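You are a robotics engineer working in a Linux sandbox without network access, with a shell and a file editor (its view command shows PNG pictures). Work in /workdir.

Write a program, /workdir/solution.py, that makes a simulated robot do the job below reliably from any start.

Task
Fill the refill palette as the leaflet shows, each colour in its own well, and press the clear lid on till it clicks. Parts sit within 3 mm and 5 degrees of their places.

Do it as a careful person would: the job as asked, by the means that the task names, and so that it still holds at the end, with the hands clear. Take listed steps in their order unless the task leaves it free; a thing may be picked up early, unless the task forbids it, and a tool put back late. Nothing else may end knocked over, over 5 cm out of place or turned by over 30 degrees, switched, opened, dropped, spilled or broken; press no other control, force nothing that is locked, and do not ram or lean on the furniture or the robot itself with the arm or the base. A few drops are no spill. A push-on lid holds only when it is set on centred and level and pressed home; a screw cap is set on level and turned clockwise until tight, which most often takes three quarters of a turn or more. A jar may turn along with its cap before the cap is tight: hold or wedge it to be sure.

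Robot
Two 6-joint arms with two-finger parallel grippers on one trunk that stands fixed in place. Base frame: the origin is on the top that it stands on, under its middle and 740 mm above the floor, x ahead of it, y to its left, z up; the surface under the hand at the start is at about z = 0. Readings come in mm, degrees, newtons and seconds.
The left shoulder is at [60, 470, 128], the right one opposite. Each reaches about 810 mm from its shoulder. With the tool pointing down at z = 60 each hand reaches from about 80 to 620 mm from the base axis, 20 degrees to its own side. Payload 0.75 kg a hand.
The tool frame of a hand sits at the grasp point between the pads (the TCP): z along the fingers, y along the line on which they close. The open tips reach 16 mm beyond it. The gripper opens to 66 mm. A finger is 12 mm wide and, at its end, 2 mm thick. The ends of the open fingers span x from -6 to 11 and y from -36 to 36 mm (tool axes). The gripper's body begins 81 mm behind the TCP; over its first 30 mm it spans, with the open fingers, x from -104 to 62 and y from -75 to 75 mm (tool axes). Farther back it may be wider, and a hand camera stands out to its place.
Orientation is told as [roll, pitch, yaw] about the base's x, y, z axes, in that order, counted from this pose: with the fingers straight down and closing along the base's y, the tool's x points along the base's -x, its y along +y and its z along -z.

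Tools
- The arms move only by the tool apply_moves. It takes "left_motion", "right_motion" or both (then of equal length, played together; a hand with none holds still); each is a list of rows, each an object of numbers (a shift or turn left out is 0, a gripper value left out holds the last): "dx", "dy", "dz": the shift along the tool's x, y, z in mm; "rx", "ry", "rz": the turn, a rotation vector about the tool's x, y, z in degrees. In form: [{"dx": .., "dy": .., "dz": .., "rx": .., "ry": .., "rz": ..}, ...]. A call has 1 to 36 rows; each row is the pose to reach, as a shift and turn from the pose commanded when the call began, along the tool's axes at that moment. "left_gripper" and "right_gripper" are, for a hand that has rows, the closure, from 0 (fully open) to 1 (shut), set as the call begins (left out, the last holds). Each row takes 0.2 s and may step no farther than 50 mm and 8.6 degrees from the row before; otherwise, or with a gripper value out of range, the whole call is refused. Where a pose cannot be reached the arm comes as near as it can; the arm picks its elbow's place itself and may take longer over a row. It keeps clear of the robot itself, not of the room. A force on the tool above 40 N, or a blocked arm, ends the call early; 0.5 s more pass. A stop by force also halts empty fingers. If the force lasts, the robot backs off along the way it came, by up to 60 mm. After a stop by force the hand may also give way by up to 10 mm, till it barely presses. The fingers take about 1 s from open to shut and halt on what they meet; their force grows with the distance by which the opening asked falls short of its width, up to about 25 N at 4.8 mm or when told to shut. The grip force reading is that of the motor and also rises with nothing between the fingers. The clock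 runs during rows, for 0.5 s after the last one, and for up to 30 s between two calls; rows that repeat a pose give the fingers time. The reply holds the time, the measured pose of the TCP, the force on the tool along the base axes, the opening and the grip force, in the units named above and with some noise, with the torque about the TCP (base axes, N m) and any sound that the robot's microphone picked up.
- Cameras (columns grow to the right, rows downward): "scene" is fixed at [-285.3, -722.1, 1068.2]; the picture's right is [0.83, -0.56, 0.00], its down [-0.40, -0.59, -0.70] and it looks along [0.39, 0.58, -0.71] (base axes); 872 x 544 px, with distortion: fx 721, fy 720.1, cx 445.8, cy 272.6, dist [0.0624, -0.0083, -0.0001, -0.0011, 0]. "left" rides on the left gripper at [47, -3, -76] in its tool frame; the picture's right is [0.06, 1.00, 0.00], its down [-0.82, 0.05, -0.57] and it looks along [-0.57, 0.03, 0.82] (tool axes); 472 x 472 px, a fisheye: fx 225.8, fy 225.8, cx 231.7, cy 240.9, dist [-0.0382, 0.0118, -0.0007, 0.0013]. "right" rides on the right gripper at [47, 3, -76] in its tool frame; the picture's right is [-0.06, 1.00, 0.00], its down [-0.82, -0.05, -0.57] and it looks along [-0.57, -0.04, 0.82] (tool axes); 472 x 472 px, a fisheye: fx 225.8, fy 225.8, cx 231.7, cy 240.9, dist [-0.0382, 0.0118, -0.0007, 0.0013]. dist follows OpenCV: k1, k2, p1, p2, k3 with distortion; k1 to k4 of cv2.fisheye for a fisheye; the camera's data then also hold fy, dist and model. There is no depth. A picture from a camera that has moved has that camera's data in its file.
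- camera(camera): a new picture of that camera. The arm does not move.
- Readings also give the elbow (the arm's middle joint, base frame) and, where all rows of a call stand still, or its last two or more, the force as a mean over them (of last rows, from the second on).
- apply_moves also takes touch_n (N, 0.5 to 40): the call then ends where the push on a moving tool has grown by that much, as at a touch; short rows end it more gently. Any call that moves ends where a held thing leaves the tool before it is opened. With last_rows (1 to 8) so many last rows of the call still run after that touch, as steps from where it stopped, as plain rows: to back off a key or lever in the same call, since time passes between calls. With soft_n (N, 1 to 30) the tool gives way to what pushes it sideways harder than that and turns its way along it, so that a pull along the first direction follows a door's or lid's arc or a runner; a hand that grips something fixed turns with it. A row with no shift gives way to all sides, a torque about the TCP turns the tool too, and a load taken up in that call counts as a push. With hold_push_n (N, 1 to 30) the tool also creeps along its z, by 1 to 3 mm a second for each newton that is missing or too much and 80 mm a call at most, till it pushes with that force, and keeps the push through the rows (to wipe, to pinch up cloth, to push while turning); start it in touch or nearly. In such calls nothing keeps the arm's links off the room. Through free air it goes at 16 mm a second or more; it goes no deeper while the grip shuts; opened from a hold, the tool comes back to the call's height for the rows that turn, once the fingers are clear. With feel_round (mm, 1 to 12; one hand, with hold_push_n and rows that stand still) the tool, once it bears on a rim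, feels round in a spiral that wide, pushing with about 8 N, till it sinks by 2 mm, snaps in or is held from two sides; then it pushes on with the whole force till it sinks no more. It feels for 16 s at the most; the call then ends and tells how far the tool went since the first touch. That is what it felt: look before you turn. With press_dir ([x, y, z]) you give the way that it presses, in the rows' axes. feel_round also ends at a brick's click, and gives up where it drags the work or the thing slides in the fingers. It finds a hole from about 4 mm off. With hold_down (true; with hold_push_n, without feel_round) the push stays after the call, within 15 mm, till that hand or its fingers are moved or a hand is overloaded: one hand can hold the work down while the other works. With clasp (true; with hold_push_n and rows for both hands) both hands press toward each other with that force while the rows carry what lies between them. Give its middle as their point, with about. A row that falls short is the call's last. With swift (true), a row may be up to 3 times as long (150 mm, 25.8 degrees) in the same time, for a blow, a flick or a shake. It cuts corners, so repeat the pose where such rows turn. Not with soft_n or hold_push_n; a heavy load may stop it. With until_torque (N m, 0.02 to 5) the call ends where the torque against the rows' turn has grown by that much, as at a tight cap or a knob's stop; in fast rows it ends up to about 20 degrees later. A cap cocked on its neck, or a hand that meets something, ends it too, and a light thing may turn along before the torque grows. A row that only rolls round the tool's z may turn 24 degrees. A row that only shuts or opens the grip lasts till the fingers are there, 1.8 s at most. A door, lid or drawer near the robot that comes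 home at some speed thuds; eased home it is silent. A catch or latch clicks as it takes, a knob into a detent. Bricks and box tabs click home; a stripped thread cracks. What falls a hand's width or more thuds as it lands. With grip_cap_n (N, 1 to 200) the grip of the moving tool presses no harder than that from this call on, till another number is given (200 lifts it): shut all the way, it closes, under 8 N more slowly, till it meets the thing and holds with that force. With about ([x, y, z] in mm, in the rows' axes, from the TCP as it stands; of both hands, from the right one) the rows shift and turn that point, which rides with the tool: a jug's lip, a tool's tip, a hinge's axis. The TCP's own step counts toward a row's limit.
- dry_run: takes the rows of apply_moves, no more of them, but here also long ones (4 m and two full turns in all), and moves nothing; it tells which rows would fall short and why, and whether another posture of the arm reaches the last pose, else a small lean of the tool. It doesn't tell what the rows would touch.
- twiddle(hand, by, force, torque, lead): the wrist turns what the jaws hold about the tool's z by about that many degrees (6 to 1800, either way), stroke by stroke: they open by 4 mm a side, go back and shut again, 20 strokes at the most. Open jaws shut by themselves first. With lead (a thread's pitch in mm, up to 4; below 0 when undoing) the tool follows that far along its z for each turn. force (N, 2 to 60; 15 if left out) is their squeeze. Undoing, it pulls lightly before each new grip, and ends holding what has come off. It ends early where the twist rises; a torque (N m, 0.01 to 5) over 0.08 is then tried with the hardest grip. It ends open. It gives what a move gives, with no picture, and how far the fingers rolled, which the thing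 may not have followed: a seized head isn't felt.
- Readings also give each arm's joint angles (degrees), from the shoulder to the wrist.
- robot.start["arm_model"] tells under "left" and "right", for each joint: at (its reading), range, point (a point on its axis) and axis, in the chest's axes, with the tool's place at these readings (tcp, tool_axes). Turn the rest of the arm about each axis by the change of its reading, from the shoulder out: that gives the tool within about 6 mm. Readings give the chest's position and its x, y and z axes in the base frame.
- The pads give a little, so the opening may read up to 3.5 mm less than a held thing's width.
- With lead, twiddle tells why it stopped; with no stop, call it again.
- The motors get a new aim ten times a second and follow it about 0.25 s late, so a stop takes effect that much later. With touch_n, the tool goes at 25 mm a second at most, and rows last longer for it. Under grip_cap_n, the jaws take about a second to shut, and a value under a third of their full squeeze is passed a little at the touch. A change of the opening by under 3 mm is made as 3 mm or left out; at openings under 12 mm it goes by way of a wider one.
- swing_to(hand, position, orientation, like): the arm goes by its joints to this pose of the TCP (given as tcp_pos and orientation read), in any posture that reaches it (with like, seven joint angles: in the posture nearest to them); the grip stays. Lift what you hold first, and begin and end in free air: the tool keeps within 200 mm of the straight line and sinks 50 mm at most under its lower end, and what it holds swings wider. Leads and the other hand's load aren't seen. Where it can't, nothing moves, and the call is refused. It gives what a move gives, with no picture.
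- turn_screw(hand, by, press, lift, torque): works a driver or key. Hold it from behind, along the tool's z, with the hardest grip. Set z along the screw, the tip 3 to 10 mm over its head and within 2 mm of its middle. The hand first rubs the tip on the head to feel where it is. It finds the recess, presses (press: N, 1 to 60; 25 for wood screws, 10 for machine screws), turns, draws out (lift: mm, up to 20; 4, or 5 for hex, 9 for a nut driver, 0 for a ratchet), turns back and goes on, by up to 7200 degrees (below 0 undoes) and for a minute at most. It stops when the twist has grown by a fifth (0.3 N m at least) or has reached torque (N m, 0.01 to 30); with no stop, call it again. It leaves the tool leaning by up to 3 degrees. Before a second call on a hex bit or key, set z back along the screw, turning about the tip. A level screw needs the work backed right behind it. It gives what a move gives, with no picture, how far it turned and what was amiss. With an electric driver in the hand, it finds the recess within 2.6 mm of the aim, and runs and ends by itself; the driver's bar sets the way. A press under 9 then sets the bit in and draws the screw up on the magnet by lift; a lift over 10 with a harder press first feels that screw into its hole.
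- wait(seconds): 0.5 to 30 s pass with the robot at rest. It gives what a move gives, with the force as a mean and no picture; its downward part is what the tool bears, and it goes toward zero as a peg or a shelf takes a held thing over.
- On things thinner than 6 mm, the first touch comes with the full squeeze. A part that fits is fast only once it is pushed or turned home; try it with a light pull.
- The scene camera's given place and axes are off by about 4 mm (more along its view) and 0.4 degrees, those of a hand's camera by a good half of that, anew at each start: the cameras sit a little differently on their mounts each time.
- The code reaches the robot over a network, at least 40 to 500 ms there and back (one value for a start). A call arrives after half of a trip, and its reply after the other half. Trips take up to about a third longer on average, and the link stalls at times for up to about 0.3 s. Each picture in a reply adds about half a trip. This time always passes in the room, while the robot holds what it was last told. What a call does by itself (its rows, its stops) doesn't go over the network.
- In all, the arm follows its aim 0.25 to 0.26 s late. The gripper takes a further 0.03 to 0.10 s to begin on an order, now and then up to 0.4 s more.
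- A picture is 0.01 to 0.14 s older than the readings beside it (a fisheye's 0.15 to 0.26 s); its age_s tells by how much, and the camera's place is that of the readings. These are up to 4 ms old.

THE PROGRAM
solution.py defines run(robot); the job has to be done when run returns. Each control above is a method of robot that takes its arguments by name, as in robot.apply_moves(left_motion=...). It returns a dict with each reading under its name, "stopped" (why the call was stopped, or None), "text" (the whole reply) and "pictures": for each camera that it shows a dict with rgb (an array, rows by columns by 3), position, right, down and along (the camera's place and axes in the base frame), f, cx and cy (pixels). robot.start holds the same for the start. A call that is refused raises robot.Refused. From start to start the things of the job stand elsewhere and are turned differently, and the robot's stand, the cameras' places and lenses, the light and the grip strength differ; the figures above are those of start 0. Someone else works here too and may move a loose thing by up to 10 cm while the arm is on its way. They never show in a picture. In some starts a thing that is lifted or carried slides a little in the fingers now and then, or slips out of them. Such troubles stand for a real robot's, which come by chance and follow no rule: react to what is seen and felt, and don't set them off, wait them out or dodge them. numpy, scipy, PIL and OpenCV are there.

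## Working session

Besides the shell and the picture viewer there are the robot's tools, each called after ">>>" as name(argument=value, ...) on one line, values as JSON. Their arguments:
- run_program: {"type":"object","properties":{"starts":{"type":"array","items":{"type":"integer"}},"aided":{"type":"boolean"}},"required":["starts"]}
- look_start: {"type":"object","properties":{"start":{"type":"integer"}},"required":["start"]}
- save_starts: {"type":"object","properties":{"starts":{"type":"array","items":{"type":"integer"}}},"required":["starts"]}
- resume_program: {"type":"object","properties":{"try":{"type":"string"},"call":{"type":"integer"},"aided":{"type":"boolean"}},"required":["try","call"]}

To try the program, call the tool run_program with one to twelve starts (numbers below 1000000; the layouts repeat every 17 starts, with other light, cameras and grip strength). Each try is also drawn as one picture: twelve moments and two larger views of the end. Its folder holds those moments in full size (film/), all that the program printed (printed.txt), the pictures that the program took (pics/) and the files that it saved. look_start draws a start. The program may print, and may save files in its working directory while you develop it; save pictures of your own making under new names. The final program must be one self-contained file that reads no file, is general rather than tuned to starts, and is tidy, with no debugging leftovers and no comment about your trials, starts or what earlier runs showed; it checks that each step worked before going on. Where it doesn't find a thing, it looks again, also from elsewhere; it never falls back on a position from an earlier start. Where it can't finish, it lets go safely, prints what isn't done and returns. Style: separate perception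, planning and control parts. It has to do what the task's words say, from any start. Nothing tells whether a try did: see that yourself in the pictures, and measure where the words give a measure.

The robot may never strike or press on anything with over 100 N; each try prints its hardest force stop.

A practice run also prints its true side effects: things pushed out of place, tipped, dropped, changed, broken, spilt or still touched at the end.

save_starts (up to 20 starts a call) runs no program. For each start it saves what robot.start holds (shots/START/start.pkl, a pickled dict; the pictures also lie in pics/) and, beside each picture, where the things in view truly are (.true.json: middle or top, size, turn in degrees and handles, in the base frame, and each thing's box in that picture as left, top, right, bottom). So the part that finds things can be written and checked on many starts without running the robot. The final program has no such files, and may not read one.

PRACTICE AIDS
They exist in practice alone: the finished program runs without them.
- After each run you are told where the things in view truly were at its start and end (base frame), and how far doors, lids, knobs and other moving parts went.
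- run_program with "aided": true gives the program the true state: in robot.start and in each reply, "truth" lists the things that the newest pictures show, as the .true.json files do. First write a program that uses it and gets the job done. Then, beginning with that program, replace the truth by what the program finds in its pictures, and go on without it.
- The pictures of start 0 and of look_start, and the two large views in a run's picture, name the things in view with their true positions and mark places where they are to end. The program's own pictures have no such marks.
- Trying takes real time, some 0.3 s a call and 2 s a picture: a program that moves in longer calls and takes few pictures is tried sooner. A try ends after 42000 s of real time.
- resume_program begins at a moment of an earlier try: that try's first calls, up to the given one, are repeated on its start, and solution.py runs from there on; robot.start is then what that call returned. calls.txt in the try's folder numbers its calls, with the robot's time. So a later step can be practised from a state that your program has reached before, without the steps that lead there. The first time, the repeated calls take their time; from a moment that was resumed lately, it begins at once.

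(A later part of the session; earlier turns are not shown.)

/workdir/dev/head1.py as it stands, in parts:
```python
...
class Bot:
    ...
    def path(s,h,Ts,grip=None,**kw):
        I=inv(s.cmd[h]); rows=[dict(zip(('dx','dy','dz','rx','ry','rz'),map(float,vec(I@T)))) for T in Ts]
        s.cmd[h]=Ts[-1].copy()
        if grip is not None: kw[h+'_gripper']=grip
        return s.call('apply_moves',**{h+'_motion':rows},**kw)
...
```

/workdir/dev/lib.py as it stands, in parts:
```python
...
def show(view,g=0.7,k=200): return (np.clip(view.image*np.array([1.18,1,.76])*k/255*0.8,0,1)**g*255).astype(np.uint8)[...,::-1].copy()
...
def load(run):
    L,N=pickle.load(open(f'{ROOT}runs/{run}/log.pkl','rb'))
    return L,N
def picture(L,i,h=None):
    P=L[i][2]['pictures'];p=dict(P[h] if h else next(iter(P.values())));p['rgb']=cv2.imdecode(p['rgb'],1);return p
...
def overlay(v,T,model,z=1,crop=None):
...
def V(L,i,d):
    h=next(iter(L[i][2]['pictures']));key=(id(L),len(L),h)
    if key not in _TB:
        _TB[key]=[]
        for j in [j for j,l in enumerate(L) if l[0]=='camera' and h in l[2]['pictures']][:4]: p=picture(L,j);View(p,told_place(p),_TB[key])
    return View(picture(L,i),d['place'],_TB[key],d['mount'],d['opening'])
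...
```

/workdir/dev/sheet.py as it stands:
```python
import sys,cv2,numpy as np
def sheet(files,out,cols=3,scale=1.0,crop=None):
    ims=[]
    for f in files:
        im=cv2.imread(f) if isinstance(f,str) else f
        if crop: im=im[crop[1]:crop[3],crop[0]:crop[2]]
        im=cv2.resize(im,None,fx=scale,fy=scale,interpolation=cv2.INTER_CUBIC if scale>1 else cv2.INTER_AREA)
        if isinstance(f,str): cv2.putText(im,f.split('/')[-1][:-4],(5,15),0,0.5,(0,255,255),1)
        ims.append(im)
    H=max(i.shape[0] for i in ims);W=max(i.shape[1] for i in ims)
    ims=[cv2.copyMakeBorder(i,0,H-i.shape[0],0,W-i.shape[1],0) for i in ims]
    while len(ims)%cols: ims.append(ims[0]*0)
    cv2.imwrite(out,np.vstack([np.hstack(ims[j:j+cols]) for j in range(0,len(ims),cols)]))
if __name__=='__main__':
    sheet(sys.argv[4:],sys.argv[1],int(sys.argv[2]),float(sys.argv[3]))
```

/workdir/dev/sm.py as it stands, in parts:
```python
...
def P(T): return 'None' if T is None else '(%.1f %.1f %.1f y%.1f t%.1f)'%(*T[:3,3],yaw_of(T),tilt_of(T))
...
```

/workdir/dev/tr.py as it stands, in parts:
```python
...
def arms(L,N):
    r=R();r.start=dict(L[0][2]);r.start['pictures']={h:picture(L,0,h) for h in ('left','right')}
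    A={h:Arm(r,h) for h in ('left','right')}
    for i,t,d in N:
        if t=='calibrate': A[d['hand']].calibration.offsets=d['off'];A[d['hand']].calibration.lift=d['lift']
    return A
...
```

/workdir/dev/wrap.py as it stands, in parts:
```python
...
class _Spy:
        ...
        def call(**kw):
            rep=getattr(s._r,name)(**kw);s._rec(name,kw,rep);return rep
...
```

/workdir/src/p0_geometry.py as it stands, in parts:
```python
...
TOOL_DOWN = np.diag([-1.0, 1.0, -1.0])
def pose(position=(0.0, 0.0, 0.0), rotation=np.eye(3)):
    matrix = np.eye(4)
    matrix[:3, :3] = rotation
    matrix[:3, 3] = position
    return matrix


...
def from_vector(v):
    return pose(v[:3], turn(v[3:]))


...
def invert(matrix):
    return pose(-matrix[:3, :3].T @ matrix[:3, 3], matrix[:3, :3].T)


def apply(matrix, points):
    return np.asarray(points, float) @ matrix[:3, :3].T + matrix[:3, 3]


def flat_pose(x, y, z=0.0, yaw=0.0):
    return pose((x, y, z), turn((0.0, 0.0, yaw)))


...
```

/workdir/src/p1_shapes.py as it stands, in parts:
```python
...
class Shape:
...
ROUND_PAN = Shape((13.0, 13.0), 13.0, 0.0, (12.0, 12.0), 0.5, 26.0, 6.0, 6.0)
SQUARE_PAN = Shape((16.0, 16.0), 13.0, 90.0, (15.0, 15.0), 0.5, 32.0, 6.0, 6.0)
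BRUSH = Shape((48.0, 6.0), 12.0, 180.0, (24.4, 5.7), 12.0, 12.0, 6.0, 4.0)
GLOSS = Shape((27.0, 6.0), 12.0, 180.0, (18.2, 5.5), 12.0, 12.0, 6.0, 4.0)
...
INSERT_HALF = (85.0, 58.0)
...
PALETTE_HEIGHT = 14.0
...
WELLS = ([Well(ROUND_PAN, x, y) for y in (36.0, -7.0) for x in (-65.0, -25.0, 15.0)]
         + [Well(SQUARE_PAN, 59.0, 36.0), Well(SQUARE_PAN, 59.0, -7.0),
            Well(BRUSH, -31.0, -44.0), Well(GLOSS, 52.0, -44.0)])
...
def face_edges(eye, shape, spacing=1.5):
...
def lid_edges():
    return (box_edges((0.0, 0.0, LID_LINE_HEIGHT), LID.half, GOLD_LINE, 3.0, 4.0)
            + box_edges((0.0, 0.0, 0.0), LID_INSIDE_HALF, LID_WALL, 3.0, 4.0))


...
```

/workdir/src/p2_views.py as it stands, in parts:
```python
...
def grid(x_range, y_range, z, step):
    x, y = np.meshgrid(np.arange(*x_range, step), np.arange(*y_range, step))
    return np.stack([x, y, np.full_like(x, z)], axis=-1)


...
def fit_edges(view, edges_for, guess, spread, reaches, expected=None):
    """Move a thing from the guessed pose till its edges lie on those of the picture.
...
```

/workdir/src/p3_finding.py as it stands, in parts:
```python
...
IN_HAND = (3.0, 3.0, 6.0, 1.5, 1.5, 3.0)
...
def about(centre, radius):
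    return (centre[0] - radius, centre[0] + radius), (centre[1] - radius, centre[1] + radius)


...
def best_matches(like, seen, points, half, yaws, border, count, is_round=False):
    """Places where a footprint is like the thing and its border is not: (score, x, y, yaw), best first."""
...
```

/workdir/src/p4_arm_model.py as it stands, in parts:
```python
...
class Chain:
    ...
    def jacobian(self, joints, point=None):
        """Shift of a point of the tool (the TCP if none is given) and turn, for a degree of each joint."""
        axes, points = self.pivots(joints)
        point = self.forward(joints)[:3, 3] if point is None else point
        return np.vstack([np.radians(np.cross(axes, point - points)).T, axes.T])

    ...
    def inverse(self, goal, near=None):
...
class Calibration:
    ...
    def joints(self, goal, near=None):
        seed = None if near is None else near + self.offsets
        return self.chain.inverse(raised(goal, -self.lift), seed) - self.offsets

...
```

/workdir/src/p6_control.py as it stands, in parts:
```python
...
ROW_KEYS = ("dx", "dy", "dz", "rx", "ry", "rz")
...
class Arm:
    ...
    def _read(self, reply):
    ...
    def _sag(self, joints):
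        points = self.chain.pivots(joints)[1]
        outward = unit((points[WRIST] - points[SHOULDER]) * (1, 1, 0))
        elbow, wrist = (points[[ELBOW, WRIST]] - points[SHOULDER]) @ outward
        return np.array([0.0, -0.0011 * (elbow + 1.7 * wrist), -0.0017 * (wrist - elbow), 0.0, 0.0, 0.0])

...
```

View /tmp/a.png

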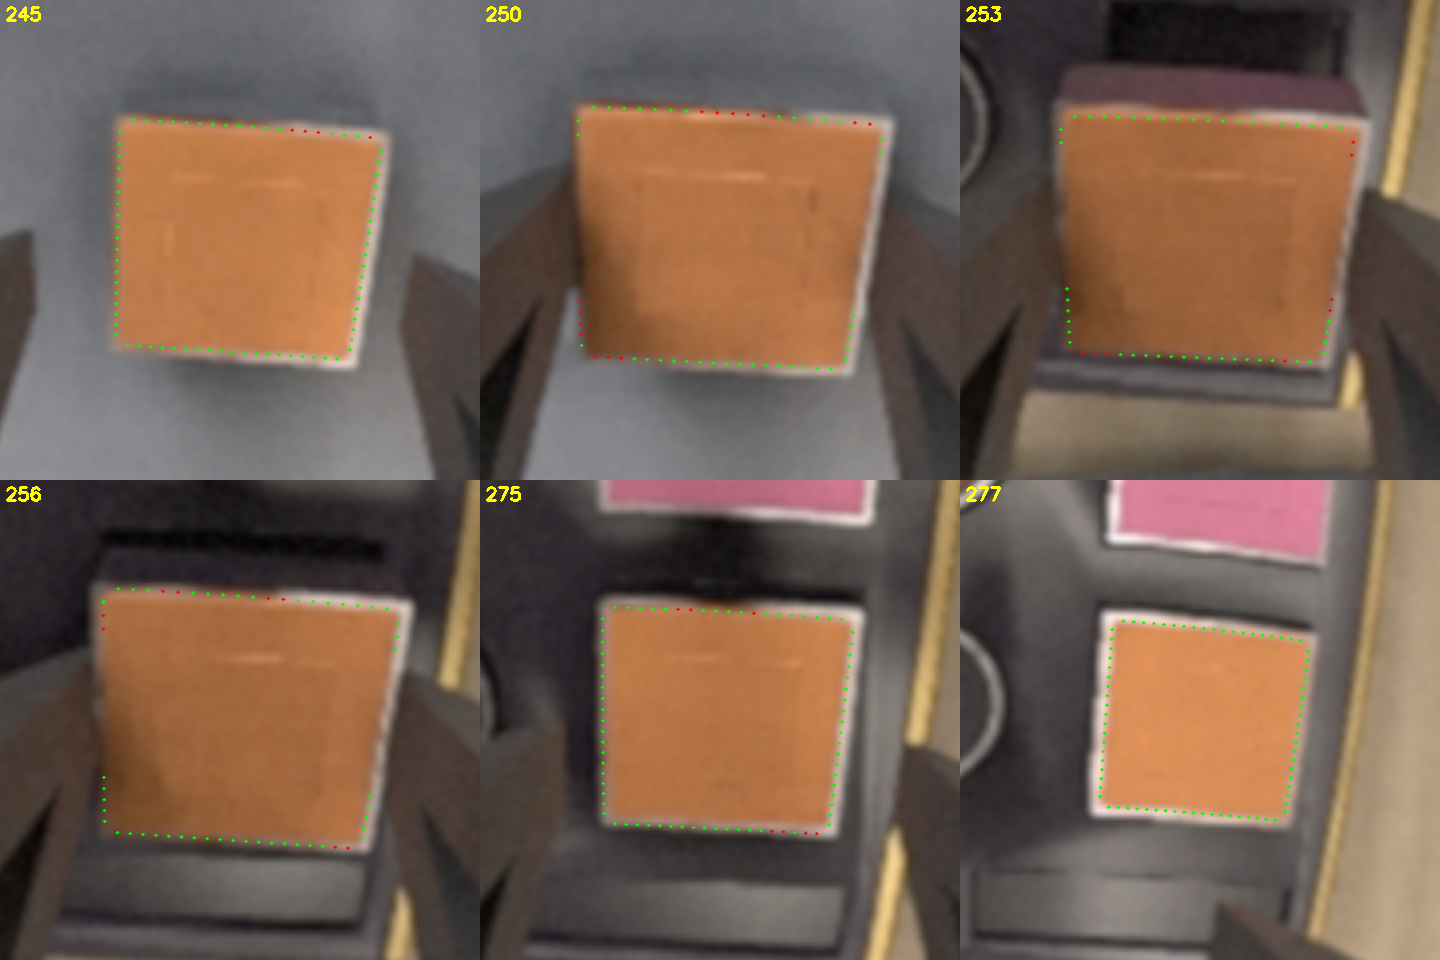

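```bash
cd /workdir && cat > dev/nd.py <<'E'
"""Leads and motions of the joints, call by call."""
import sys;sys.path.insert(0,'/workdir/dev')
from lib import *
from tr import arms
def calls(run):
    L,N=load(run);A=arms(L,N);cmd={};out=[]
    for i,(name,kw,rep) in enumerate(L):
        if name=='swing_to':
            h=kw['hand'];cmd[h]=pose(kw['position'],Rotation.from_euler('xyz',kw['orientation'],degrees=True).as_matrix()@TOOL_DOWN);A[h]._read(rep)
        if name=='apply_moves':
            h='left' if 'left_motion' in kw else 'right';a=A[h];q0=a.joints.copy();aims=[]
            Ts=[cmd[h]@from_vector(np.array([r[k] for k in ROW_KEYS])) for r in kw[h+'_motion']]
            a._read(rep);cmd[h]=Ts[-1]
            out.append(dict(i=i,h=h,q0=q0,q1=a.joints.copy(),aims=[a.chain.inverse(T,a.joints) for T in Ts[-3:]],n=len(Ts),sag=a._sag(a.joints),F=np.array(rep[h+'_force']),J=a.chain.jacobian(a.joints)))
    return out
if __name__=='__main__':
    C=calls(sys.argv[1]);lo,hi=map(int,sys.argv[2].split('-'))
    for c in C:
        if lo<=c['i']<=hi and c['n']==3: print(c['i'],'push',(c['aims'][0]-c['q0']-c['sag']).round(2),'want',(c['aims'][2]-c['q0']-c['sag']).round(2),'got',(c['q1']-c['q0']).round(2))
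E
python3 dev/nd.py 015_start1 244-300
```

```text
245 push [ 0.35 -1.41  2.03 -0.22 -1.7  -0.  ] want [ 0.16 -0.51  1.7  -0.05 -1.5  -0.  ] got [ 0.14 -0.04  0.89 -0.08 -0.97 -0.05]
246 push [-0.16 -1.38  1.14  0.03 -0.73 -0.  ] want [ 0.03 -0.47  0.81  0.03 -0.53 -0.  ] got [-0.02 -0.2   0.71  0.02 -0.6  -0.02]
247 push [-0.16 -1.24  0.09  0.03  0.28 -0.  ] want [ 0.03 -0.31  0.09  0.03  0.09 -0.  ] got [ 0.   -0.24 -0.11  0.    0.35 -0.1 ]
248 push [-0.18 -0.12  0.54  0.03 -0.44  0.  ] want [ 0.02 -0.12  0.21  0.03 -0.29 -0.  ] got [-0.04 -0.03  0.01 -0.04 -0.29 -0.03]
250 push [ 0.33 -0.12  0.57  0.03  0.18 -0.  ] want [ 0.12 -0.12  0.21  0.03  0.03  0.  ] got [ 0.15 -0.05  0.07 -0.03  0.08  0.15]
251 push [-0.23  0.97  0.11  0.03 -0.03  0.  ] want [-0.02  0.05  0.11  0.03 -0.03 -0.  ] got [-0.2   0.38 -0.19  0.02  0.22 -0.1 ]
252 push [ 0.38 -1.26  0.68  0.03 -0.41 -0.  ] want [ 0.19 -0.38  0.33  0.03 -0.26 -0.  ] got [ 0.22 -0.01 -0.12 -0.    0.13  0.02]
253 push [-0.21 -1.33  0.9   0.03 -0.63  0.  ] want [-0.05 -0.41  0.5   0.03 -0.44 -0.  ] got [-0.   -0.07  0.1  -0.04 -0.34  0.01]
254 push [-0.25 -0.23  0.81  0.03 -0.08  0.  ] want [-0.07 -0.23  0.4   0.03 -0.08  0.  ] got [-0.16 -0.05  0.41 -0.07 -0.07  0.15]
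255 push [ 0.28 -0.23 -0.42  0.31 -0.08 -0.  ] want [ 0.11 -0.23 -0.05  0.14 -0.08 -0.  ] got [ 0.09  0.01 -0.21  0.16 -0.08 -0.05]
256 push [-0.16 -0.23  0.14  0.02  0.25 -0.  ] want [ 0.01 -0.23  0.14  0.02  0.05 -0.  ] got [-0.13 -0.03 -0.21  0.04  0.55 -0.14]
257 push [ 0.31 -0.23  0.75 -0.23 -0.7   0.  ] want [ 0.16 -0.23  0.39 -0.07 -0.51  0.  ] got [ 0.14  0.03 -0.22  0.02  0.1   0.14]
258 push [-0.14 -0.23  1.04 -0.29 -0.88 -0.  ] want [ 0.   -0.23  0.64 -0.11 -0.64 -0.  ] got [-0.17  0.    0.04 -0.03 -0.36 -0.16]
259 push [ 0.32 -0.23  1.   -0.29 -0.53  0.  ] want [ 0.17 -0.23  0.6  -0.09 -0.29  0.  ] got [ 0.27 -0.06  0.67 -0.3  -0.16  0.04]
260 push [-0.25 -0.23 -0.46  0.41 -0.12 -0.  ] want [-0.13 -0.23 -0.11  0.25 -0.12 -0.  ] got [-0.06 -0.01 -0.28  0.1  -0.2   0.02]
261 push [-0.23 -0.23  0.13  0.36  0.3  -0.  ] want [-0.09 -0.23  0.13  0.18  0.06 -0.  ] got [-0.27 -0.02 -0.02  0.35  0.41 -0.16]
262 push [ 0.32 -0.23  0.54 -0.35 -0.58 -0.  ] want [ 0.2  -0.23  0.2  -0.21 -0.34 -0.  ] got [ 0.05 -0.    0.05 -0.24 -0.4  -0.09]
263 push [ 0.32 -0.23  0.14  0.01  0.3  -0.  ] want [ 0.17 -0.23  0.14  0.01  0.1   0.  ] got [ 0.18  0.01 -0.04 -0.    0.03  0.08]
264 push [ 0.03  1.61  0.14  0.01 -0.05  0.  ] want [ 0.03  0.67  0.14  0.01 -0.05 -0.  ] got [-0.07  0.92 -0.37 -0.    0.47  0.03]
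265 push [ 0.03  0.9   0.14  0.01 -0.05  0.  ] want [ 0.03 -0.05  0.14  0.01 -0.05  0.  ] got [-0.01  0.06 -0.31 -0.    0.25  0.19]
266 push [ 0.03  1.12  0.14  0.01 -0.05  0.  ] want [ 0.03  0.17  0.14  0.01 -0.05 -0.  ] got [-0.02  0.3  -0.56 -0.06  0.55 -0.  ]
271 push [-0.15 -0.23  1.03  0.01 -1.21 -0.  ] want [-0.01 -0.23  0.68  0.01 -0.97 -0.  ] got [-0.08 -0.03  0.2   0.11 -0.66 -0.11]
273 push [ 0.03  1.66  0.14  0.01 -0.05  0.  ] want [ 0.03  0.71  0.14  0.01 -0.05 -0.  ] got [-0.    0.79 -0.14 -0.   -0.14 -0.01]
274 push [ 0.03  1.12  0.14  0.01 -0.05  0.  ] want [ 0.03  0.18  0.14  0.01 -0.05 -0.  ] got [ 0.03  0.58 -1.06 -0.04  0.68  0.04]
275 push [ 0.03  1.23  0.14  0.01 -0.05  0.  ] want [ 0.03  0.28  0.14  0.01 -0.05 -0.  ] got [-0.06  0.5  -0.99  0.02  0.39 -0.06]
280 push [ 0.2  -0.23  1.17 -0.19 -1.16 -0.  ] want [ 0.06 -0.23  0.83 -0.06 -0.92 -0.  ] got [ 0.01  0.    0.88 -0.24 -1.24  0.06]
281 push [ 0.03 -0.23 -0.4   0.33  0.55 -0.  ] want [ 0.03 -0.23 -0.05  0.19  0.31 -0.  ] got [ 0.04  0.02 -0.01  0.   -0.   -0.06]
282 push [ 0.03 -0.23 -0.45  0.39  0.65 -0.  ] want [ 0.03 -0.23 -0.07  0.22  0.37 -0.  ] got [-0.   -0.01 -0.02 -0.    0.03  0.  ]
283 push [ 0.03 -0.23 -0.5   0.46  0.7  -0.  ] want [ 0.03 -0.23 -0.09  0.25  0.38 -0.  ] got [ 0.03 -0.02 -0.29  0.28  0.47 -0.04]
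284 push [-0.14 -0.23  0.62 -0.24 -0.42  0.  ] want [-0.01 -0.23  0.24 -0.05 -0.12 -0.  ] got [-0.07 -0.05 -0.15 -0.2   0.16 -0.02]
286 push [ 0.21 -0.23  0.14  0.07 -0.47 -0.  ] want [ 0.07 -0.23  0.14  0.07 -0.14  0.  ] got [ 0.05  0.01 -0.53 -0.02  0.11  0.06]
287 push [ 0.03 -0.23  1.12  0.33 -0.58 -0.  ] want [ 0.03 -0.23  0.69  0.15 -0.25 -0.  ] got [-0.03 -0.05  0.87  0.04 -0.5  -0.05]
288 push [0.03 1.56 0.08 0.08 0.02 0.  ] want [ 0.03  0.62  0.08  0.08  0.02 -0.  ] got [ 0.01  1.06 -0.94 -0.02  0.49  0.01]
289 push [0.03 1.01 0.08 0.08 0.02 0.  ] want [ 0.03  0.06  0.08  0.08  0.02 -0.  ] got [-0.04  0.04 -0.34  0.02  0.21 -0.04]
290 push [0.03 1.27 0.08 0.08 0.02 0.  ] want [ 0.03  0.32  0.08  0.08  0.02 -0.  ] got [-0.    0.21 -0.14 -0.04  0.12  0.  ]
291 push [0.03 1.02 0.08 0.08 0.02 0.  ] want [ 0.03  0.08  0.08  0.08  0.02 -0.  ] got [ 0.01  0.21 -0.39 -0.04  0.38  0.02]
292 push [0.03 1.14 0.08 0.08 0.02 0.  ] want [ 0.03  0.19  0.08  0.08  0.02 -0.  ] got [-0.02  0.13 -0.25  0.06  0.33 -0.14]
297 push [ 0.03 -1.37  1.41  0.08 -1.47 -0.  ] want [ 0.03 -0.43  1.04  0.08 -1.19 -0.  ] got [ 0.05 -0.07  0.54 -0.07 -1.19  0.06]
298 push [-0.15 -0.23  0.87  0.08  0.02 -0.  ] want [-0.01 -0.23  0.5   0.08  0.02 -0.  ] got [-0.05 -0.04  0.25  0.02  0.2  -0.06]
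300 push [-0.17 -0.23  0.6   0.08 -0.46 -0.  ] want [-0.04 -0.23  0.2   0.08 -0.17 -0.  ] got [-0.03 -0.08  0.12 -0.06 -0.25 -0.11]
```

```bash
cd /workdir && cat > /tmp/a.py <<'E'
import sys;sys.path.insert(0,'/workdir/dev')
from nd import *
for run in ('015_start0','015_start1'):
    C=calls(run)
    for h in ('left','right'):
        S=[c for c in C if c['h']==h and c['n'] in(3,6) and np.abs(c['aims'][0]-c['aims'][2]).max()<1e-3]
        print(run,h,'still calls',len(S),'rms move',np.sqrt(np.mean([(c['q1']-c['q0'])**2 for c in S],0)).round(2))
        S=[c for c in C if c['h']==h and c['n']==3 and np.abs(c['aims'][0]-c['aims'][1]).max()<1e-3 and np.abs(c['aims'][0]-c['aims'][2]).max()>1e-2]
        for j in range(6):
            d=np.array([(c['aims'][0][j]-c['aims'][2][j],c['aims'][0][j]-c['q0'][j]-c['sag'][j],c['q1'][j]-c['q0'][j],abs(c['aims'][0][1]-c['aims'][2][1])>.3 and c['aims'][0][1]>c['aims'][2][1]) for c in S])
            o=''
            for nm,m in (('idle',(abs(d[:,0])<.02)&(d[:,3]==0)),('idle/sink',(abs(d[:,0])<.02)&(d[:,3]==1))): 
                if m.sum(): o+=' %s n%d lead %.2f move %.2f+-%.2f |'%(nm,m.sum(),d[m,1].mean(),d[m,2].mean(),d[m,2].std())
            for nm,m in (('up',d[:,0]>.02),('down',d[:,0]<-.02)):
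                if m.sum(): o+=' %s n%d left %.2f+-%.2f |'%(nm,m.sum(),(d[m,1]-d[m,2]).mean(),(d[m,1]-d[m,2]).std())
            print('  J%d'%j,o)
E
python3 /tmp/a.py
```

```text
015_start0 left still calls 18 rms move [0.03 0.09 0.06 0.11 0.15 0.13]
  J0  idle n25 lead 0.02 move 0.01+-0.03 | idle/sink n70 lead 0.03 move -0.01+-0.03 | up n13 left 0.26+-0.05 | down n8 left -0.19+-0.06 |
  J1  idle n24 lead -0.10 move -0.01+-0.03 | up n71 left 0.94+-0.21 | down n21 left -0.90+-0.23 |
  J2  idle n7 lead 0.15 move 0.06+-0.28 | idle/sink n70 lead 0.11 move -0.07+-0.20 | up n29 left 0.52+-0.16 | down n10 left -0.15+-0.23 |
  J3  idle n31 lead 0.01 move -0.00+-0.07 | idle/sink n71 lead 0.01 move -0.00+-0.07 | up n6 left 0.16+-0.11 | down n8 left -0.21+-0.08 |
  J4  idle n6 lead -0.04 move -0.08+-0.15 | idle/sink n70 lead -0.04 move 0.03+-0.19 | up n12 left 0.16+-0.29 | down n28 left -0.20+-0.18 |
  J5  idle n45 lead 0.00 move 0.01+-0.11 | idle/sink n70 lead -0.00 move -0.01+-0.09 | up n1 left 0.22+-0.00 |
015_start0 right still calls 15 rms move [0.06 0.15 0.05 0.14 0.08 0.08]
  J0  idle n16 lead 0.01 move 0.00+-0.02 | idle/sink n60 lead 0.02 move -0.00+-0.02 | up n23 left 0.22+-0.07 | down n23 left -0.24+-0.07 |
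  J1  idle n43 lead -0.02 move -0.02+-0.03 | up n64 left 1.15+-0.25 | down n15 left -0.98+-0.21 |
  J2  idle n17 lead 0.01 move 0.01+-0.06 | idle/sink n60 lead 0.03 move -0.06+-0.11 | up n32 left 0.45+-0.14 | down n13 left -0.34+-0.15 |
  J3  idle n33 lead -0.01 move -0.02+-0.04 | idle/sink n61 lead -0.01 move 0.01+-0.04 | up n17 left 0.15+-0.12 | down n11 left -0.17+-0.14 |
  J4  idle n15 lead 0.03 move -0.00+-0.12 | idle/sink n62 lead 0.03 move 0.09+-0.14 | up n17 left 0.26+-0.11 | down n28 left -0.21+-0.11 |
  J5  idle n48 lead -0.03 move -0.01+-0.09 | idle/sink n62 lead -0.03 move 0.02+-0.08 | up n3 left 0.16+-0.30 | down n9 left -0.30+-0.24 |
015_start1 left still calls 16 rms move [0.08 0.09 0.06 0.07 0.15 0.13]
  J0  idle n22 lead 0.01 move 0.01+-0.03 | idle/sink n73 lead 0.02 move -0.01+-0.05 | up n34 left 0.21+-0.08 | down n28 left -0.13+-0.10 |
  J1  idle n58 lead -0.13 move -0.01+-0.03 | up n76 left 0.90+-0.26 | down n23 left -0.97+-0.25 |
  J2  idle n16 lead 0.10 move -0.10+-0.13 | idle/sink n75 lead 0.09 move -0.16+-0.25 | up n55 left 0.60+-0.20 | down n11 left -0.29+-0.10 |
  J3  idle n46 lead 0.02 move -0.00+-0.06 | idle/sink n76 lead 0.03 move -0.01+-0.06 | up n16 left 0.21+-0.10 | down n19 left -0.13+-0.10 |
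  J4  idle n19 lead -0.04 move 0.05+-0.17 | idle/sink n74 lead -0.02 move 0.11+-0.20 | up n17 left 0.18+-0.21 | down n47 left -0.30+-0.20 |
  J5  idle n81 lead -0.00 move 0.02+-0.12 | idle/sink n76 lead -0.00 move -0.01+-0.11 |
015_start1 right still calls 10 rms move [0.07 0.09 0.21 0.09 0.23 0.1 ]
  J0  idle n9 lead -0.01 move -0.01+-0.02 | idle/sink n29 lead -0.01 move 0.01+-0.03 | up n4 left 0.18+-0.05 | down n5 left -0.23+-0.09 |
  J1  idle n11 lead -0.04 move -0.03+-0.04 | up n29 left 0.96+-0.25 | down n7 left -0.89+-0.23 |
  J2  idle n4 lead 0.06 move 0.04+-0.07 | idle/sink n29 lead 0.03 move -0.17+-0.23 | up n8 left 0.46+-0.23 | down n6 left -0.46+-0.05 |
  J3  idle n10 lead -0.01 move -0.07+-0.08 | idle/sink n29 lead -0.01 move -0.03+-0.06 | up n7 left 0.19+-0.08 | down n1 left -0.10+-0.00 |
  J4  idle n2 lead -0.01 move -0.18+-0.03 | idle/sink n29 lead -0.01 move 0.16+-0.20 | up n8 left 0.19+-0.14 | down n8 left -0.11+-0.23 |
  J5  idle n17 lead -0.00 move -0.01+-0.12 | idle/sink n29 lead -0.01 move -0.02+-0.08 | up n1 left -0.09+-0.00 |
```

```bash
cd /workdir && python3 dev/tr.py 015_start0 562-579 | cut -c1-200; python3 dev/tr.py 015_start1 461-479 | cut -c1-200; python3 dev/ov.py 015_start0 555 561 564 577 579 -raw=1 -z=1
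```

```text
562 pt [ 314.61 -202.04   46.75] yaw 1.2 lean [-0. -0.] dq [ 47.26   8.07 107.6   -4.25  65.32  51.72] F [-0.3, 1.2, -1.0]  4 
563 pt [298.44   2.2   35.08] yaw 83.7 lean [-0.9  0.1] dq [ 17.28  32.04 -49.07  -0.35  17.86 -65.18] F [-0.5, -1.6, -2.2]  20 
564 cam
565 pt [299.09   2.04  22.09] yaw 82.6 lean [ 0.4 -0.1] dq [-0.29 -0.64  3.65  0.47 -4.18  0.75] F [1.7, 3.2, -1.3]  4 
566 pt [299.4    3.    19.99] yaw 82.6 lean [ 0.7 -0.3] dq [ 0.02 -0.08  0.54 -0.02 -0.88  0.09] F [0.2, 1.8, -3.2]  3 
567 pt [299.2    2.79  17.7 ] yaw 82.6 lean [ 0.6 -0.1] dq [-0.01  0.26 -0.03  0.05 -0.02 -0.02] F [-1.8, -2.5, -0.9]  3 
568 pt [299.2    2.79  17.7 ] yaw 82.6 lean [ 0.6 -0.1] dq [-0. -0.  0. -0. -0. -0.] F [-1.7, -4.2, -0.8]  3 
569 pt [299.37   3.01  17.59] yaw 82.6 lean [ 0.5 -0.1] dq [ 0.    0.17 -0.28 -0.02  0.21 -0.01] F [-1.1, -1.1, 2.8]  3 
570 pt [299.04   2.98  17.54] yaw 82.6 lean [0.5 0.1] dq [-0.06 -0.    0.01  0.2   0.03 -0.1 ] F [2.3, 2.8, 8.1]  3 
571 pt [298.77   3.01  17.46] yaw 82.5 lean [0.5 0.2] dq [-0.02  0.01  0.    0.1   0.02  0.06] F [1.4, 0.9, 10.4]  3 
572 pt [298.7    3.08  17.34] yaw 82.5 lean [0.7 0.5] dq [-0.13 -0.03  0.07  0.32 -0.09 -0.19] F [1.3, -0.4, 12.4]  3 
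573 pt [299.31   3.18  16.44] yaw 82.4 lean [0.7 0.5] dq [-0.05  0.13 -0.07 -0.   -0.06  0.05] F [1.4, 1.7, 12.5]  3 snap
574 pt [299.14   3.26  16.32] yaw 82.3 lean [0.9 0.7] dq [-0.12 -0.03  0.08  0.32 -0.08 -0.08] F [3.6, 4.1, 17.7]  3 
575 pt [299.14   3.35  16.22] yaw 82.3 lean [0.9 0.7] dq [ 0.    0.03 -0.03  0.    0.    0.  ] F [-0.7, 1.9, -3.7]  2 
576 pt [297.89   0.91  20.3 ] yaw 82.4 lean [0.1 1. ] dq [ 0.03 -0.04 -0.71 -0.07  1.56 -0.04] F [-1.9, -4.2, -7.8]  4 
577 cam
578 pt [296.62  -0.92  25.86] yaw 82.9 lean [-0.9  0.5] dq [ 0.48 -0.06 -0.96 -0.98  1.73  0.12] F [2.9, 5.5, -6.9]  4 
579 cam

461 pt [ 305.52 -214.99   47.35] yaw 0.2 lean [-0.9  0.9] dq [ 44.97   5.8  109.95   2.09  63.91  42.62] F [1.5, 2.1, -2.0]  4 
462 pt [244.09  31.95  34.45] yaw 14.3 lean [-1.   0.3] dq [ 23.88  35.24 -53.85  -0.05  18.35   9.73] F [-1.9, -3.9, -1.9]  16 
463 cam
464 pt [246.16  31.59  18.72] yaw 14.4 lean [-0.9  0.3] dq [-0.22  0.55  2.03 -0.   -2.71 -0.31] F [-0.2, 1.8, -1.9]  4 
465 pt [246.51  32.17  14.57] yaw 14.5 lean [-0.5  0.2] dq [-0.03 -0.03  0.86  0.03 -1.18 -0.07] F [1.0, 0.7, -4.6]  3 
466 pt [246.65  32.42  16.88] yaw 14.0 lean [-0.6  0.1] dq [ 0.03  0.03 -0.51 -0.07  0.54  0.46] F [1.2, 1.6, -1.3]  3 
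467 pt [246.49  32.47  11.47] yaw 14.1 lean [-1.3  0.3] dq [ 0.04  1.03 -0.82 -0.05  0.51 -0.05] F [-0.1, 0.4, -1.4]  3 
468 pt [246.47  32.7   10.5 ] yaw 14.1 lean [-1.5  0.4] dq [ 0.03  0.34 -0.43 -0.04  0.31  0.04] F [-2.0, -4.9, 0.5]  3 
469 pt [246.4   32.71  10.85] yaw 14.2 lean [-1.9  0.5] dq [ 0.02  0.39 -0.77 -0.03  0.74 -0.06] F [0.0, -1.7, 1.6]  3 
470 pt [246.45  32.81  11.07] yaw 14.3 lean [-2.   0.5] dq [-0.01  0.18 -0.37  0.02  0.33 -0.1 ] F [1.8, 2.1, 1.5]  3 
471 pt [246.61  32.36  10.9 ] yaw 14.3 lean [-2.2  0.5] dq [ 0.02  0.09 -0.13 -0.12  0.2   0.04] F [0.2, 1.8, 3.8]  3 
472 pt [246.51  31.86   9.84] yaw 14.3 lean [-2.4  0.6] dq [-0.03  0.23 -0.21  0.04  0.26 -0.03] F [-1.2, -3.3, 8.0]  3 
473 pt [246.22  31.67   8.64] yaw 14.3 lean [-2.4  0.6] dq [ 0.02 -0.02  0.28  0.   -0.25  0.01] F [0.9, 2.6, 14.8]  3 snap
474 pt [246.33  31.62   8.56] yaw 14.4 lean [-2.5  0.5] dq [ 0.05  0.02 -0.03 -0.14  0.02 -0.03] F [0.2, 2.8, 16.3]  3 
475 pt [246.23  31.51   8.86] yaw 14.4 lean [-2.5  0.5] dq [ 0.01 -0.05  0.03  0.    0.02  0.01] F [-3.0, -8.9, -7.0]  2 
476 pt [246.97  32.41  10.84] yaw 14.4 lean [-2.4  0.4] dq [-0.03  0.04 -0.47 -0.02  0.29 -0.02] F [-1.5, -5.1, -0.9]  3 
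477 pt [245.37  34.54  30.33] yaw 14.6 lean [-2.3  0.3] dq [ 0.25 -0.48 -2.88 -0.03  3.22  0.05] F [0.4, 3.1, -1.2]  4 
478 pt [245.04  33.01  31.4 ] yaw 14.4 lean [-2.7  0.4] dq [ 0.01  0.05 -0.28 -0.08  0.67  0.23] F [-0.5, -0.4, -1.3]  0 
479 pt [ 327.59 -470.75  178.39] yaw 0.2 lean [-0.1  0.4] dq [-69.9  -60.02  56.46   0.43   1.37 -55.78] F [1.2, -0.2, 0.4]  22 
```

View /tmp/a.png

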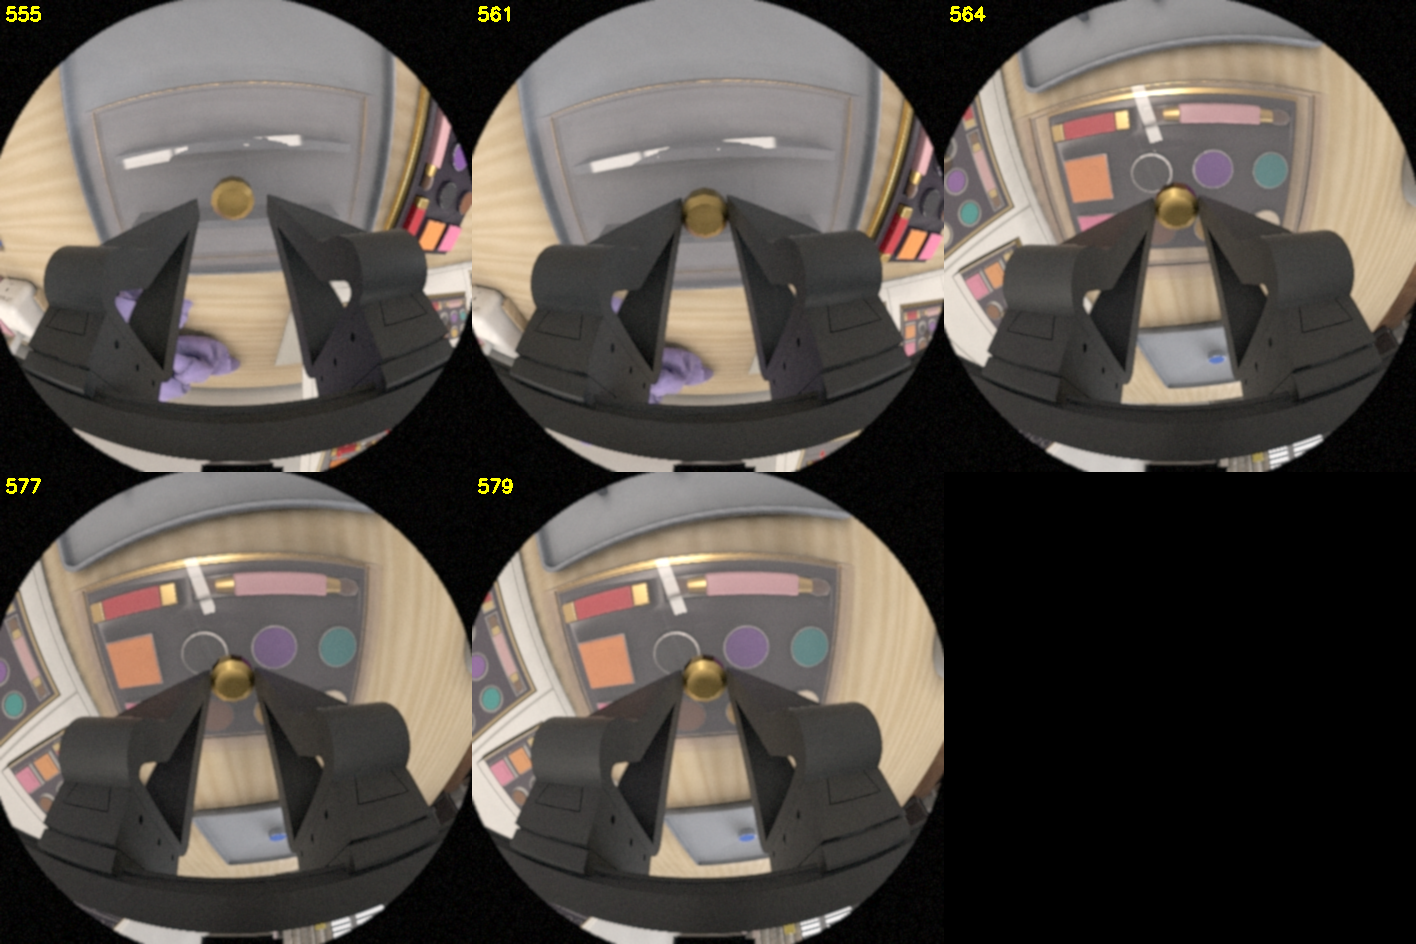

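```bash
cd /workdir && cat > /tmp/a.py <<'E'
import sys;sys.path.insert(0,'/workdir/dev')
from lib import *
from sm import P
L,N=load('015_start0');c=334
d=[d for i,t,d in N if i==c and t=='look'][0];v=V(L,c,d)
fp=[d for i,t,d in N if i==c and t=='follow_palette'][0]
shp={s.half:s for s in (ROUND_PAN,SQUARE_PAN,BRUSH,GLOSS)}
seated=[(shp[tuple(h)],p) for h,p in fp['seated']];cont=([WELLS[-1]],seated)
points = grid(*about(fp['last'][:3,3],230), PALETTE_HEIGHT - 3.0, 3.0)
colours, seen = v.colours(points)
darkness = np.clip((0.6 - colours[..., 0]) / 0.25, 0.0, 1.0)
for m in best_matches(darkness, seen, points, INSERT_HALF, np.arange(0, 180, 4), 11.0, 3):
    r=fit_edges(v, insert_edges, flat_pose(m[1],m[2], 0.0, m[3]), (15,15,1,.2,.2,8), (20, 14, 9, 6, 4));print(np.round(m,2),P(r.pose),r.support)
print(P(fp['last']))
a=np.dstack([darkness*seen*255,darkness*seen*255,~seen*100]).astype(np.uint8)
ims=[show(v),cv2.resize(a,(472,472),interpolation=0)]
L,N=load('015_start1')
for c in (9,13):
    p=picture(L,c);ims.append(p['rgb'][...,::-1])
cv2.imwrite('/tmp/a.png',np.hstack(ims))
print([ (i,round(d['fit']['support'],2)) for i,t,d in N if t=='follow_palette' and d['fit']])
E
python3 /tmp/a.py
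```

```text
[  0.55 262.83   8.3  176.  ] (261.1 8.3 -0.1 y173.7 t0.0) 0.7945205479452054
[  0.5  325.83   2.3  176.  ] (330.7 -0.1 0.4 y172.9 t0.0) 0.4567901234567901
[  0.27 295.83  56.3   88.  ] (293.1 52.7 -0.0 y83.7 t0.0) 0.5
(300.8 -4.7 -0.0 y-6.0 t0.0)Traceback (most recent call last):
  File "/tmp/a.py", line 19, in <module>
    p=picture(L,c);ims.append(p['rgb'][...,::-1])
  File "/workdir/dev/lib.py", line 23, in picture
    P=L[i][2]['pictures'];p=dict(P[h] if h else next(iter(P.values())));p['rgb']=cv2.imdecode(p['rgb'],1);return p
                                                ~~~~^^^^^^^^^^^^^^^^^^
StopIteration
```

View /tmp/a.png

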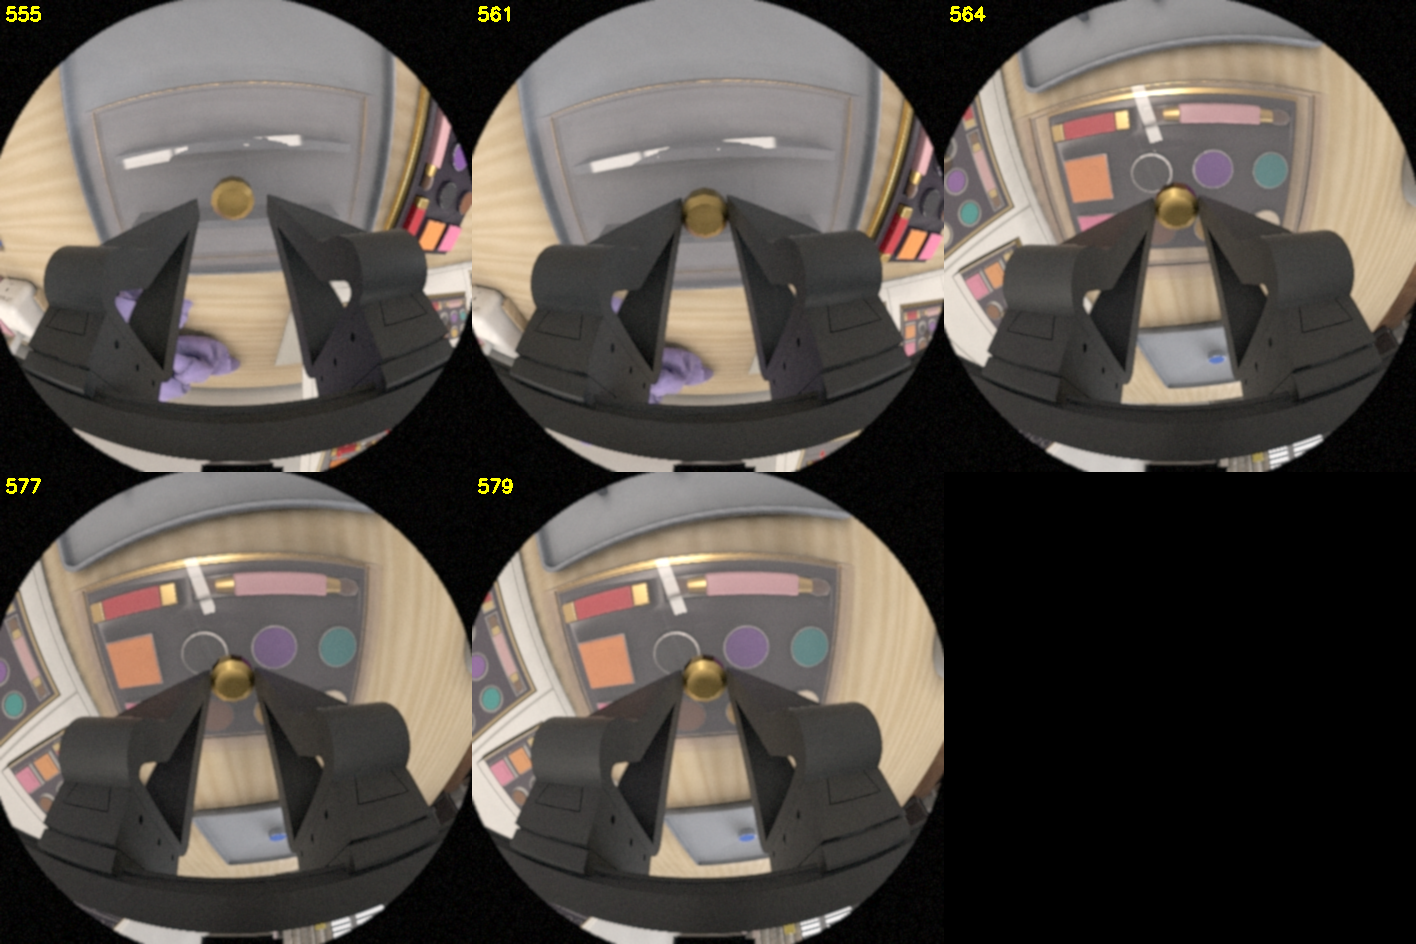

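```bash
cd /workdir && cat > /tmp/a.py <<'E'
import sys;sys.path.insert(0,'/workdir/dev')
from lib import *
from sm import P
ims=[]
for run,cs in (('015_start0',(561,564,577)),('015_start1',(460,463))):
    L,N=load(run);held=[d['held'] for i,t,d in N if t=='pick_up'][-1]
    for c in cs:
        d=[d for i,t,d in N if i==c and t=='look'][0];v=V(L,c,d);best=None
        for dz in (0,3,6,9,12):
            g=d['tool']@pose((0,0,dz))@held
            f=fit_edges(v,lambda e:lid_edges(),g,IN_HAND,(6,4,3,2,2))
            print(c,dz,P(invert(d['tool'])@f.pose),f.count,round(f.support,2),np.round(f.shares,1))
            if best is None or f.count>best.count: best=f
        ims.append(overlay(v,best.pose,lid_edges()+face_edges(apply(invert(best.pose),v.eye),Shape((11,11),39,0,(11.,11.),0,0,0,0)),2)[60:620,140:820])
cv2.imwrite('/tmp/a.png',np.vstack([np.hstack(ims[:2]),np.hstack(ims[3:5])]))
E
python3 /tmp/a.py
```

```text
561 0 (2.5 0.2 43.1 y-90.1 t0.5) 176 0.72 [1.  1.  0.7 1.  1.  0.8 0.8 0. ]
561 3 (2.5 0.2 43.1 y-90.1 t0.5) 179 0.73 [1.  1.  0.9 1.  1.  0.8 0.8 0. ]
561 6 (2.5 0.2 43.1 y-90.1 t0.5) 177 0.72 [1.  1.  0.8 1.  1.  0.8 0.8 0. ]
561 9 (2.5 0.2 43.1 y-90.1 t0.5) 178 0.73 [1.  1.  0.9 1.  1.  0.8 0.8 0. ]
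561 12 (3.0 1.0 45.6 y-90.1 t2.5) 78 0.32 [0.  0.  0.4 1.  0.1 0.4 0.1 0. ]
564 0 (1.6 -0.1 45.9 y-90.7 t0.4) 128 0.52 [0.1 0.  0.  0.3 1.  1.  1.  0.8]
564 3 (1.8 1.4 47.7 y-90.6 t1.0) 129 0.52 [0.  0.  0.  0.3 1.  1.  1.  0.9]
564 6 (1.8 1.4 47.7 y-90.6 t1.0) 130 0.53 [0.  0.  0.  0.3 1.  1.  1.  0.9]
564 9 (1.8 1.4 47.7 y-90.6 t1.0) 129 0.52 [0.  0.  0.  0.3 1.  1.  1.  0.9]
564 12 (1.8 1.4 47.8 y-90.7 t1.0) 129 0.52 [0.  0.  0.  0.3 1.  1.  1.  0.9]
577 0 (4.7 -1.2 45.1 y-90.2 t1.8) 72 0.29 [0.1 0.  0.  0.  0.4 0.8 0.7 0.5]
577 3 (3.5 -0.2 45.6 y-89.4 t1.8) 63 0.26 [0.1 0.  0.  0.1 0.4 0.8 0.6 0.3]
577 6 (0.4 1.0 48.7 y-92.1 t0.7) 72 0.29 [0.  0.  0.  0.5 0.2 0.8 0.5 0.3]
577 9 (1.3 1.7 51.0 y-91.3 t0.8) 70 0.28 [0.  0.  0.  0.6 0.5 0.  0.8 0. ]
577 12 (1.6 0.5 53.7 y-91.4 t1.1) 59 0.24 [0.  0.  0.  0.6 0.4 0.2 0.3 0. ]
460 0 (2.5 0.1 43.9 y-89.6 t1.1) 226 0.95 [1.  1.  1.  0.8 1.  1.  1.  1. ]
460 3 (2.5 0.1 43.9 y-89.6 t1.1) 222 0.93 [1.  1.  1.  0.7 1.  1.  1.  1. ]
460 6 (2.5 0.1 43.9 y-89.6 t1.1) 226 0.95 [1.  1.  1.  0.8 1.  1.  1.  1. ]
460 9 (3.8 0.4 53.3 y-89.5 t1.3) 84 0.34 [0.  0.  0.  0.3 0.2 0.4 0.1 0.9]
460 12 (3.9 0.1 53.6 y-89.6 t1.5) 82 0.33 [0.  0.  0.  0.3 0.2 0.4 0.1 0.9]
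463 0 (2.6 -0.3 43.6 y-89.6 t1.5) 203 0.85 [0.9 0.3 0.4 0.9 1.  0.9 1.  1. ]
463 3 (2.6 -0.3 43.6 y-89.6 t1.5) 203 0.85 [0.9 0.3 0.4 0.9 1.  0.9 1.  1. ]
463 6 (2.6 -0.3 43.6 y-89.6 t1.5) 203 0.85 [0.9 0.3 0.4 0.9 1.  0.9 1.  1. ]
463 9 (2.0 -1.2 52.3 y-91.1 t1.4) 48 0.2 [0.1 0.1 0.1 0.2 0.1 0.2 0.  0.5]
463 12 (1.2 -0.7 53.0 y-91.9 t1.9) 44 0.18 [0.2 0.1 0.1 0.2 0.  0.1 0.  0.3]
```

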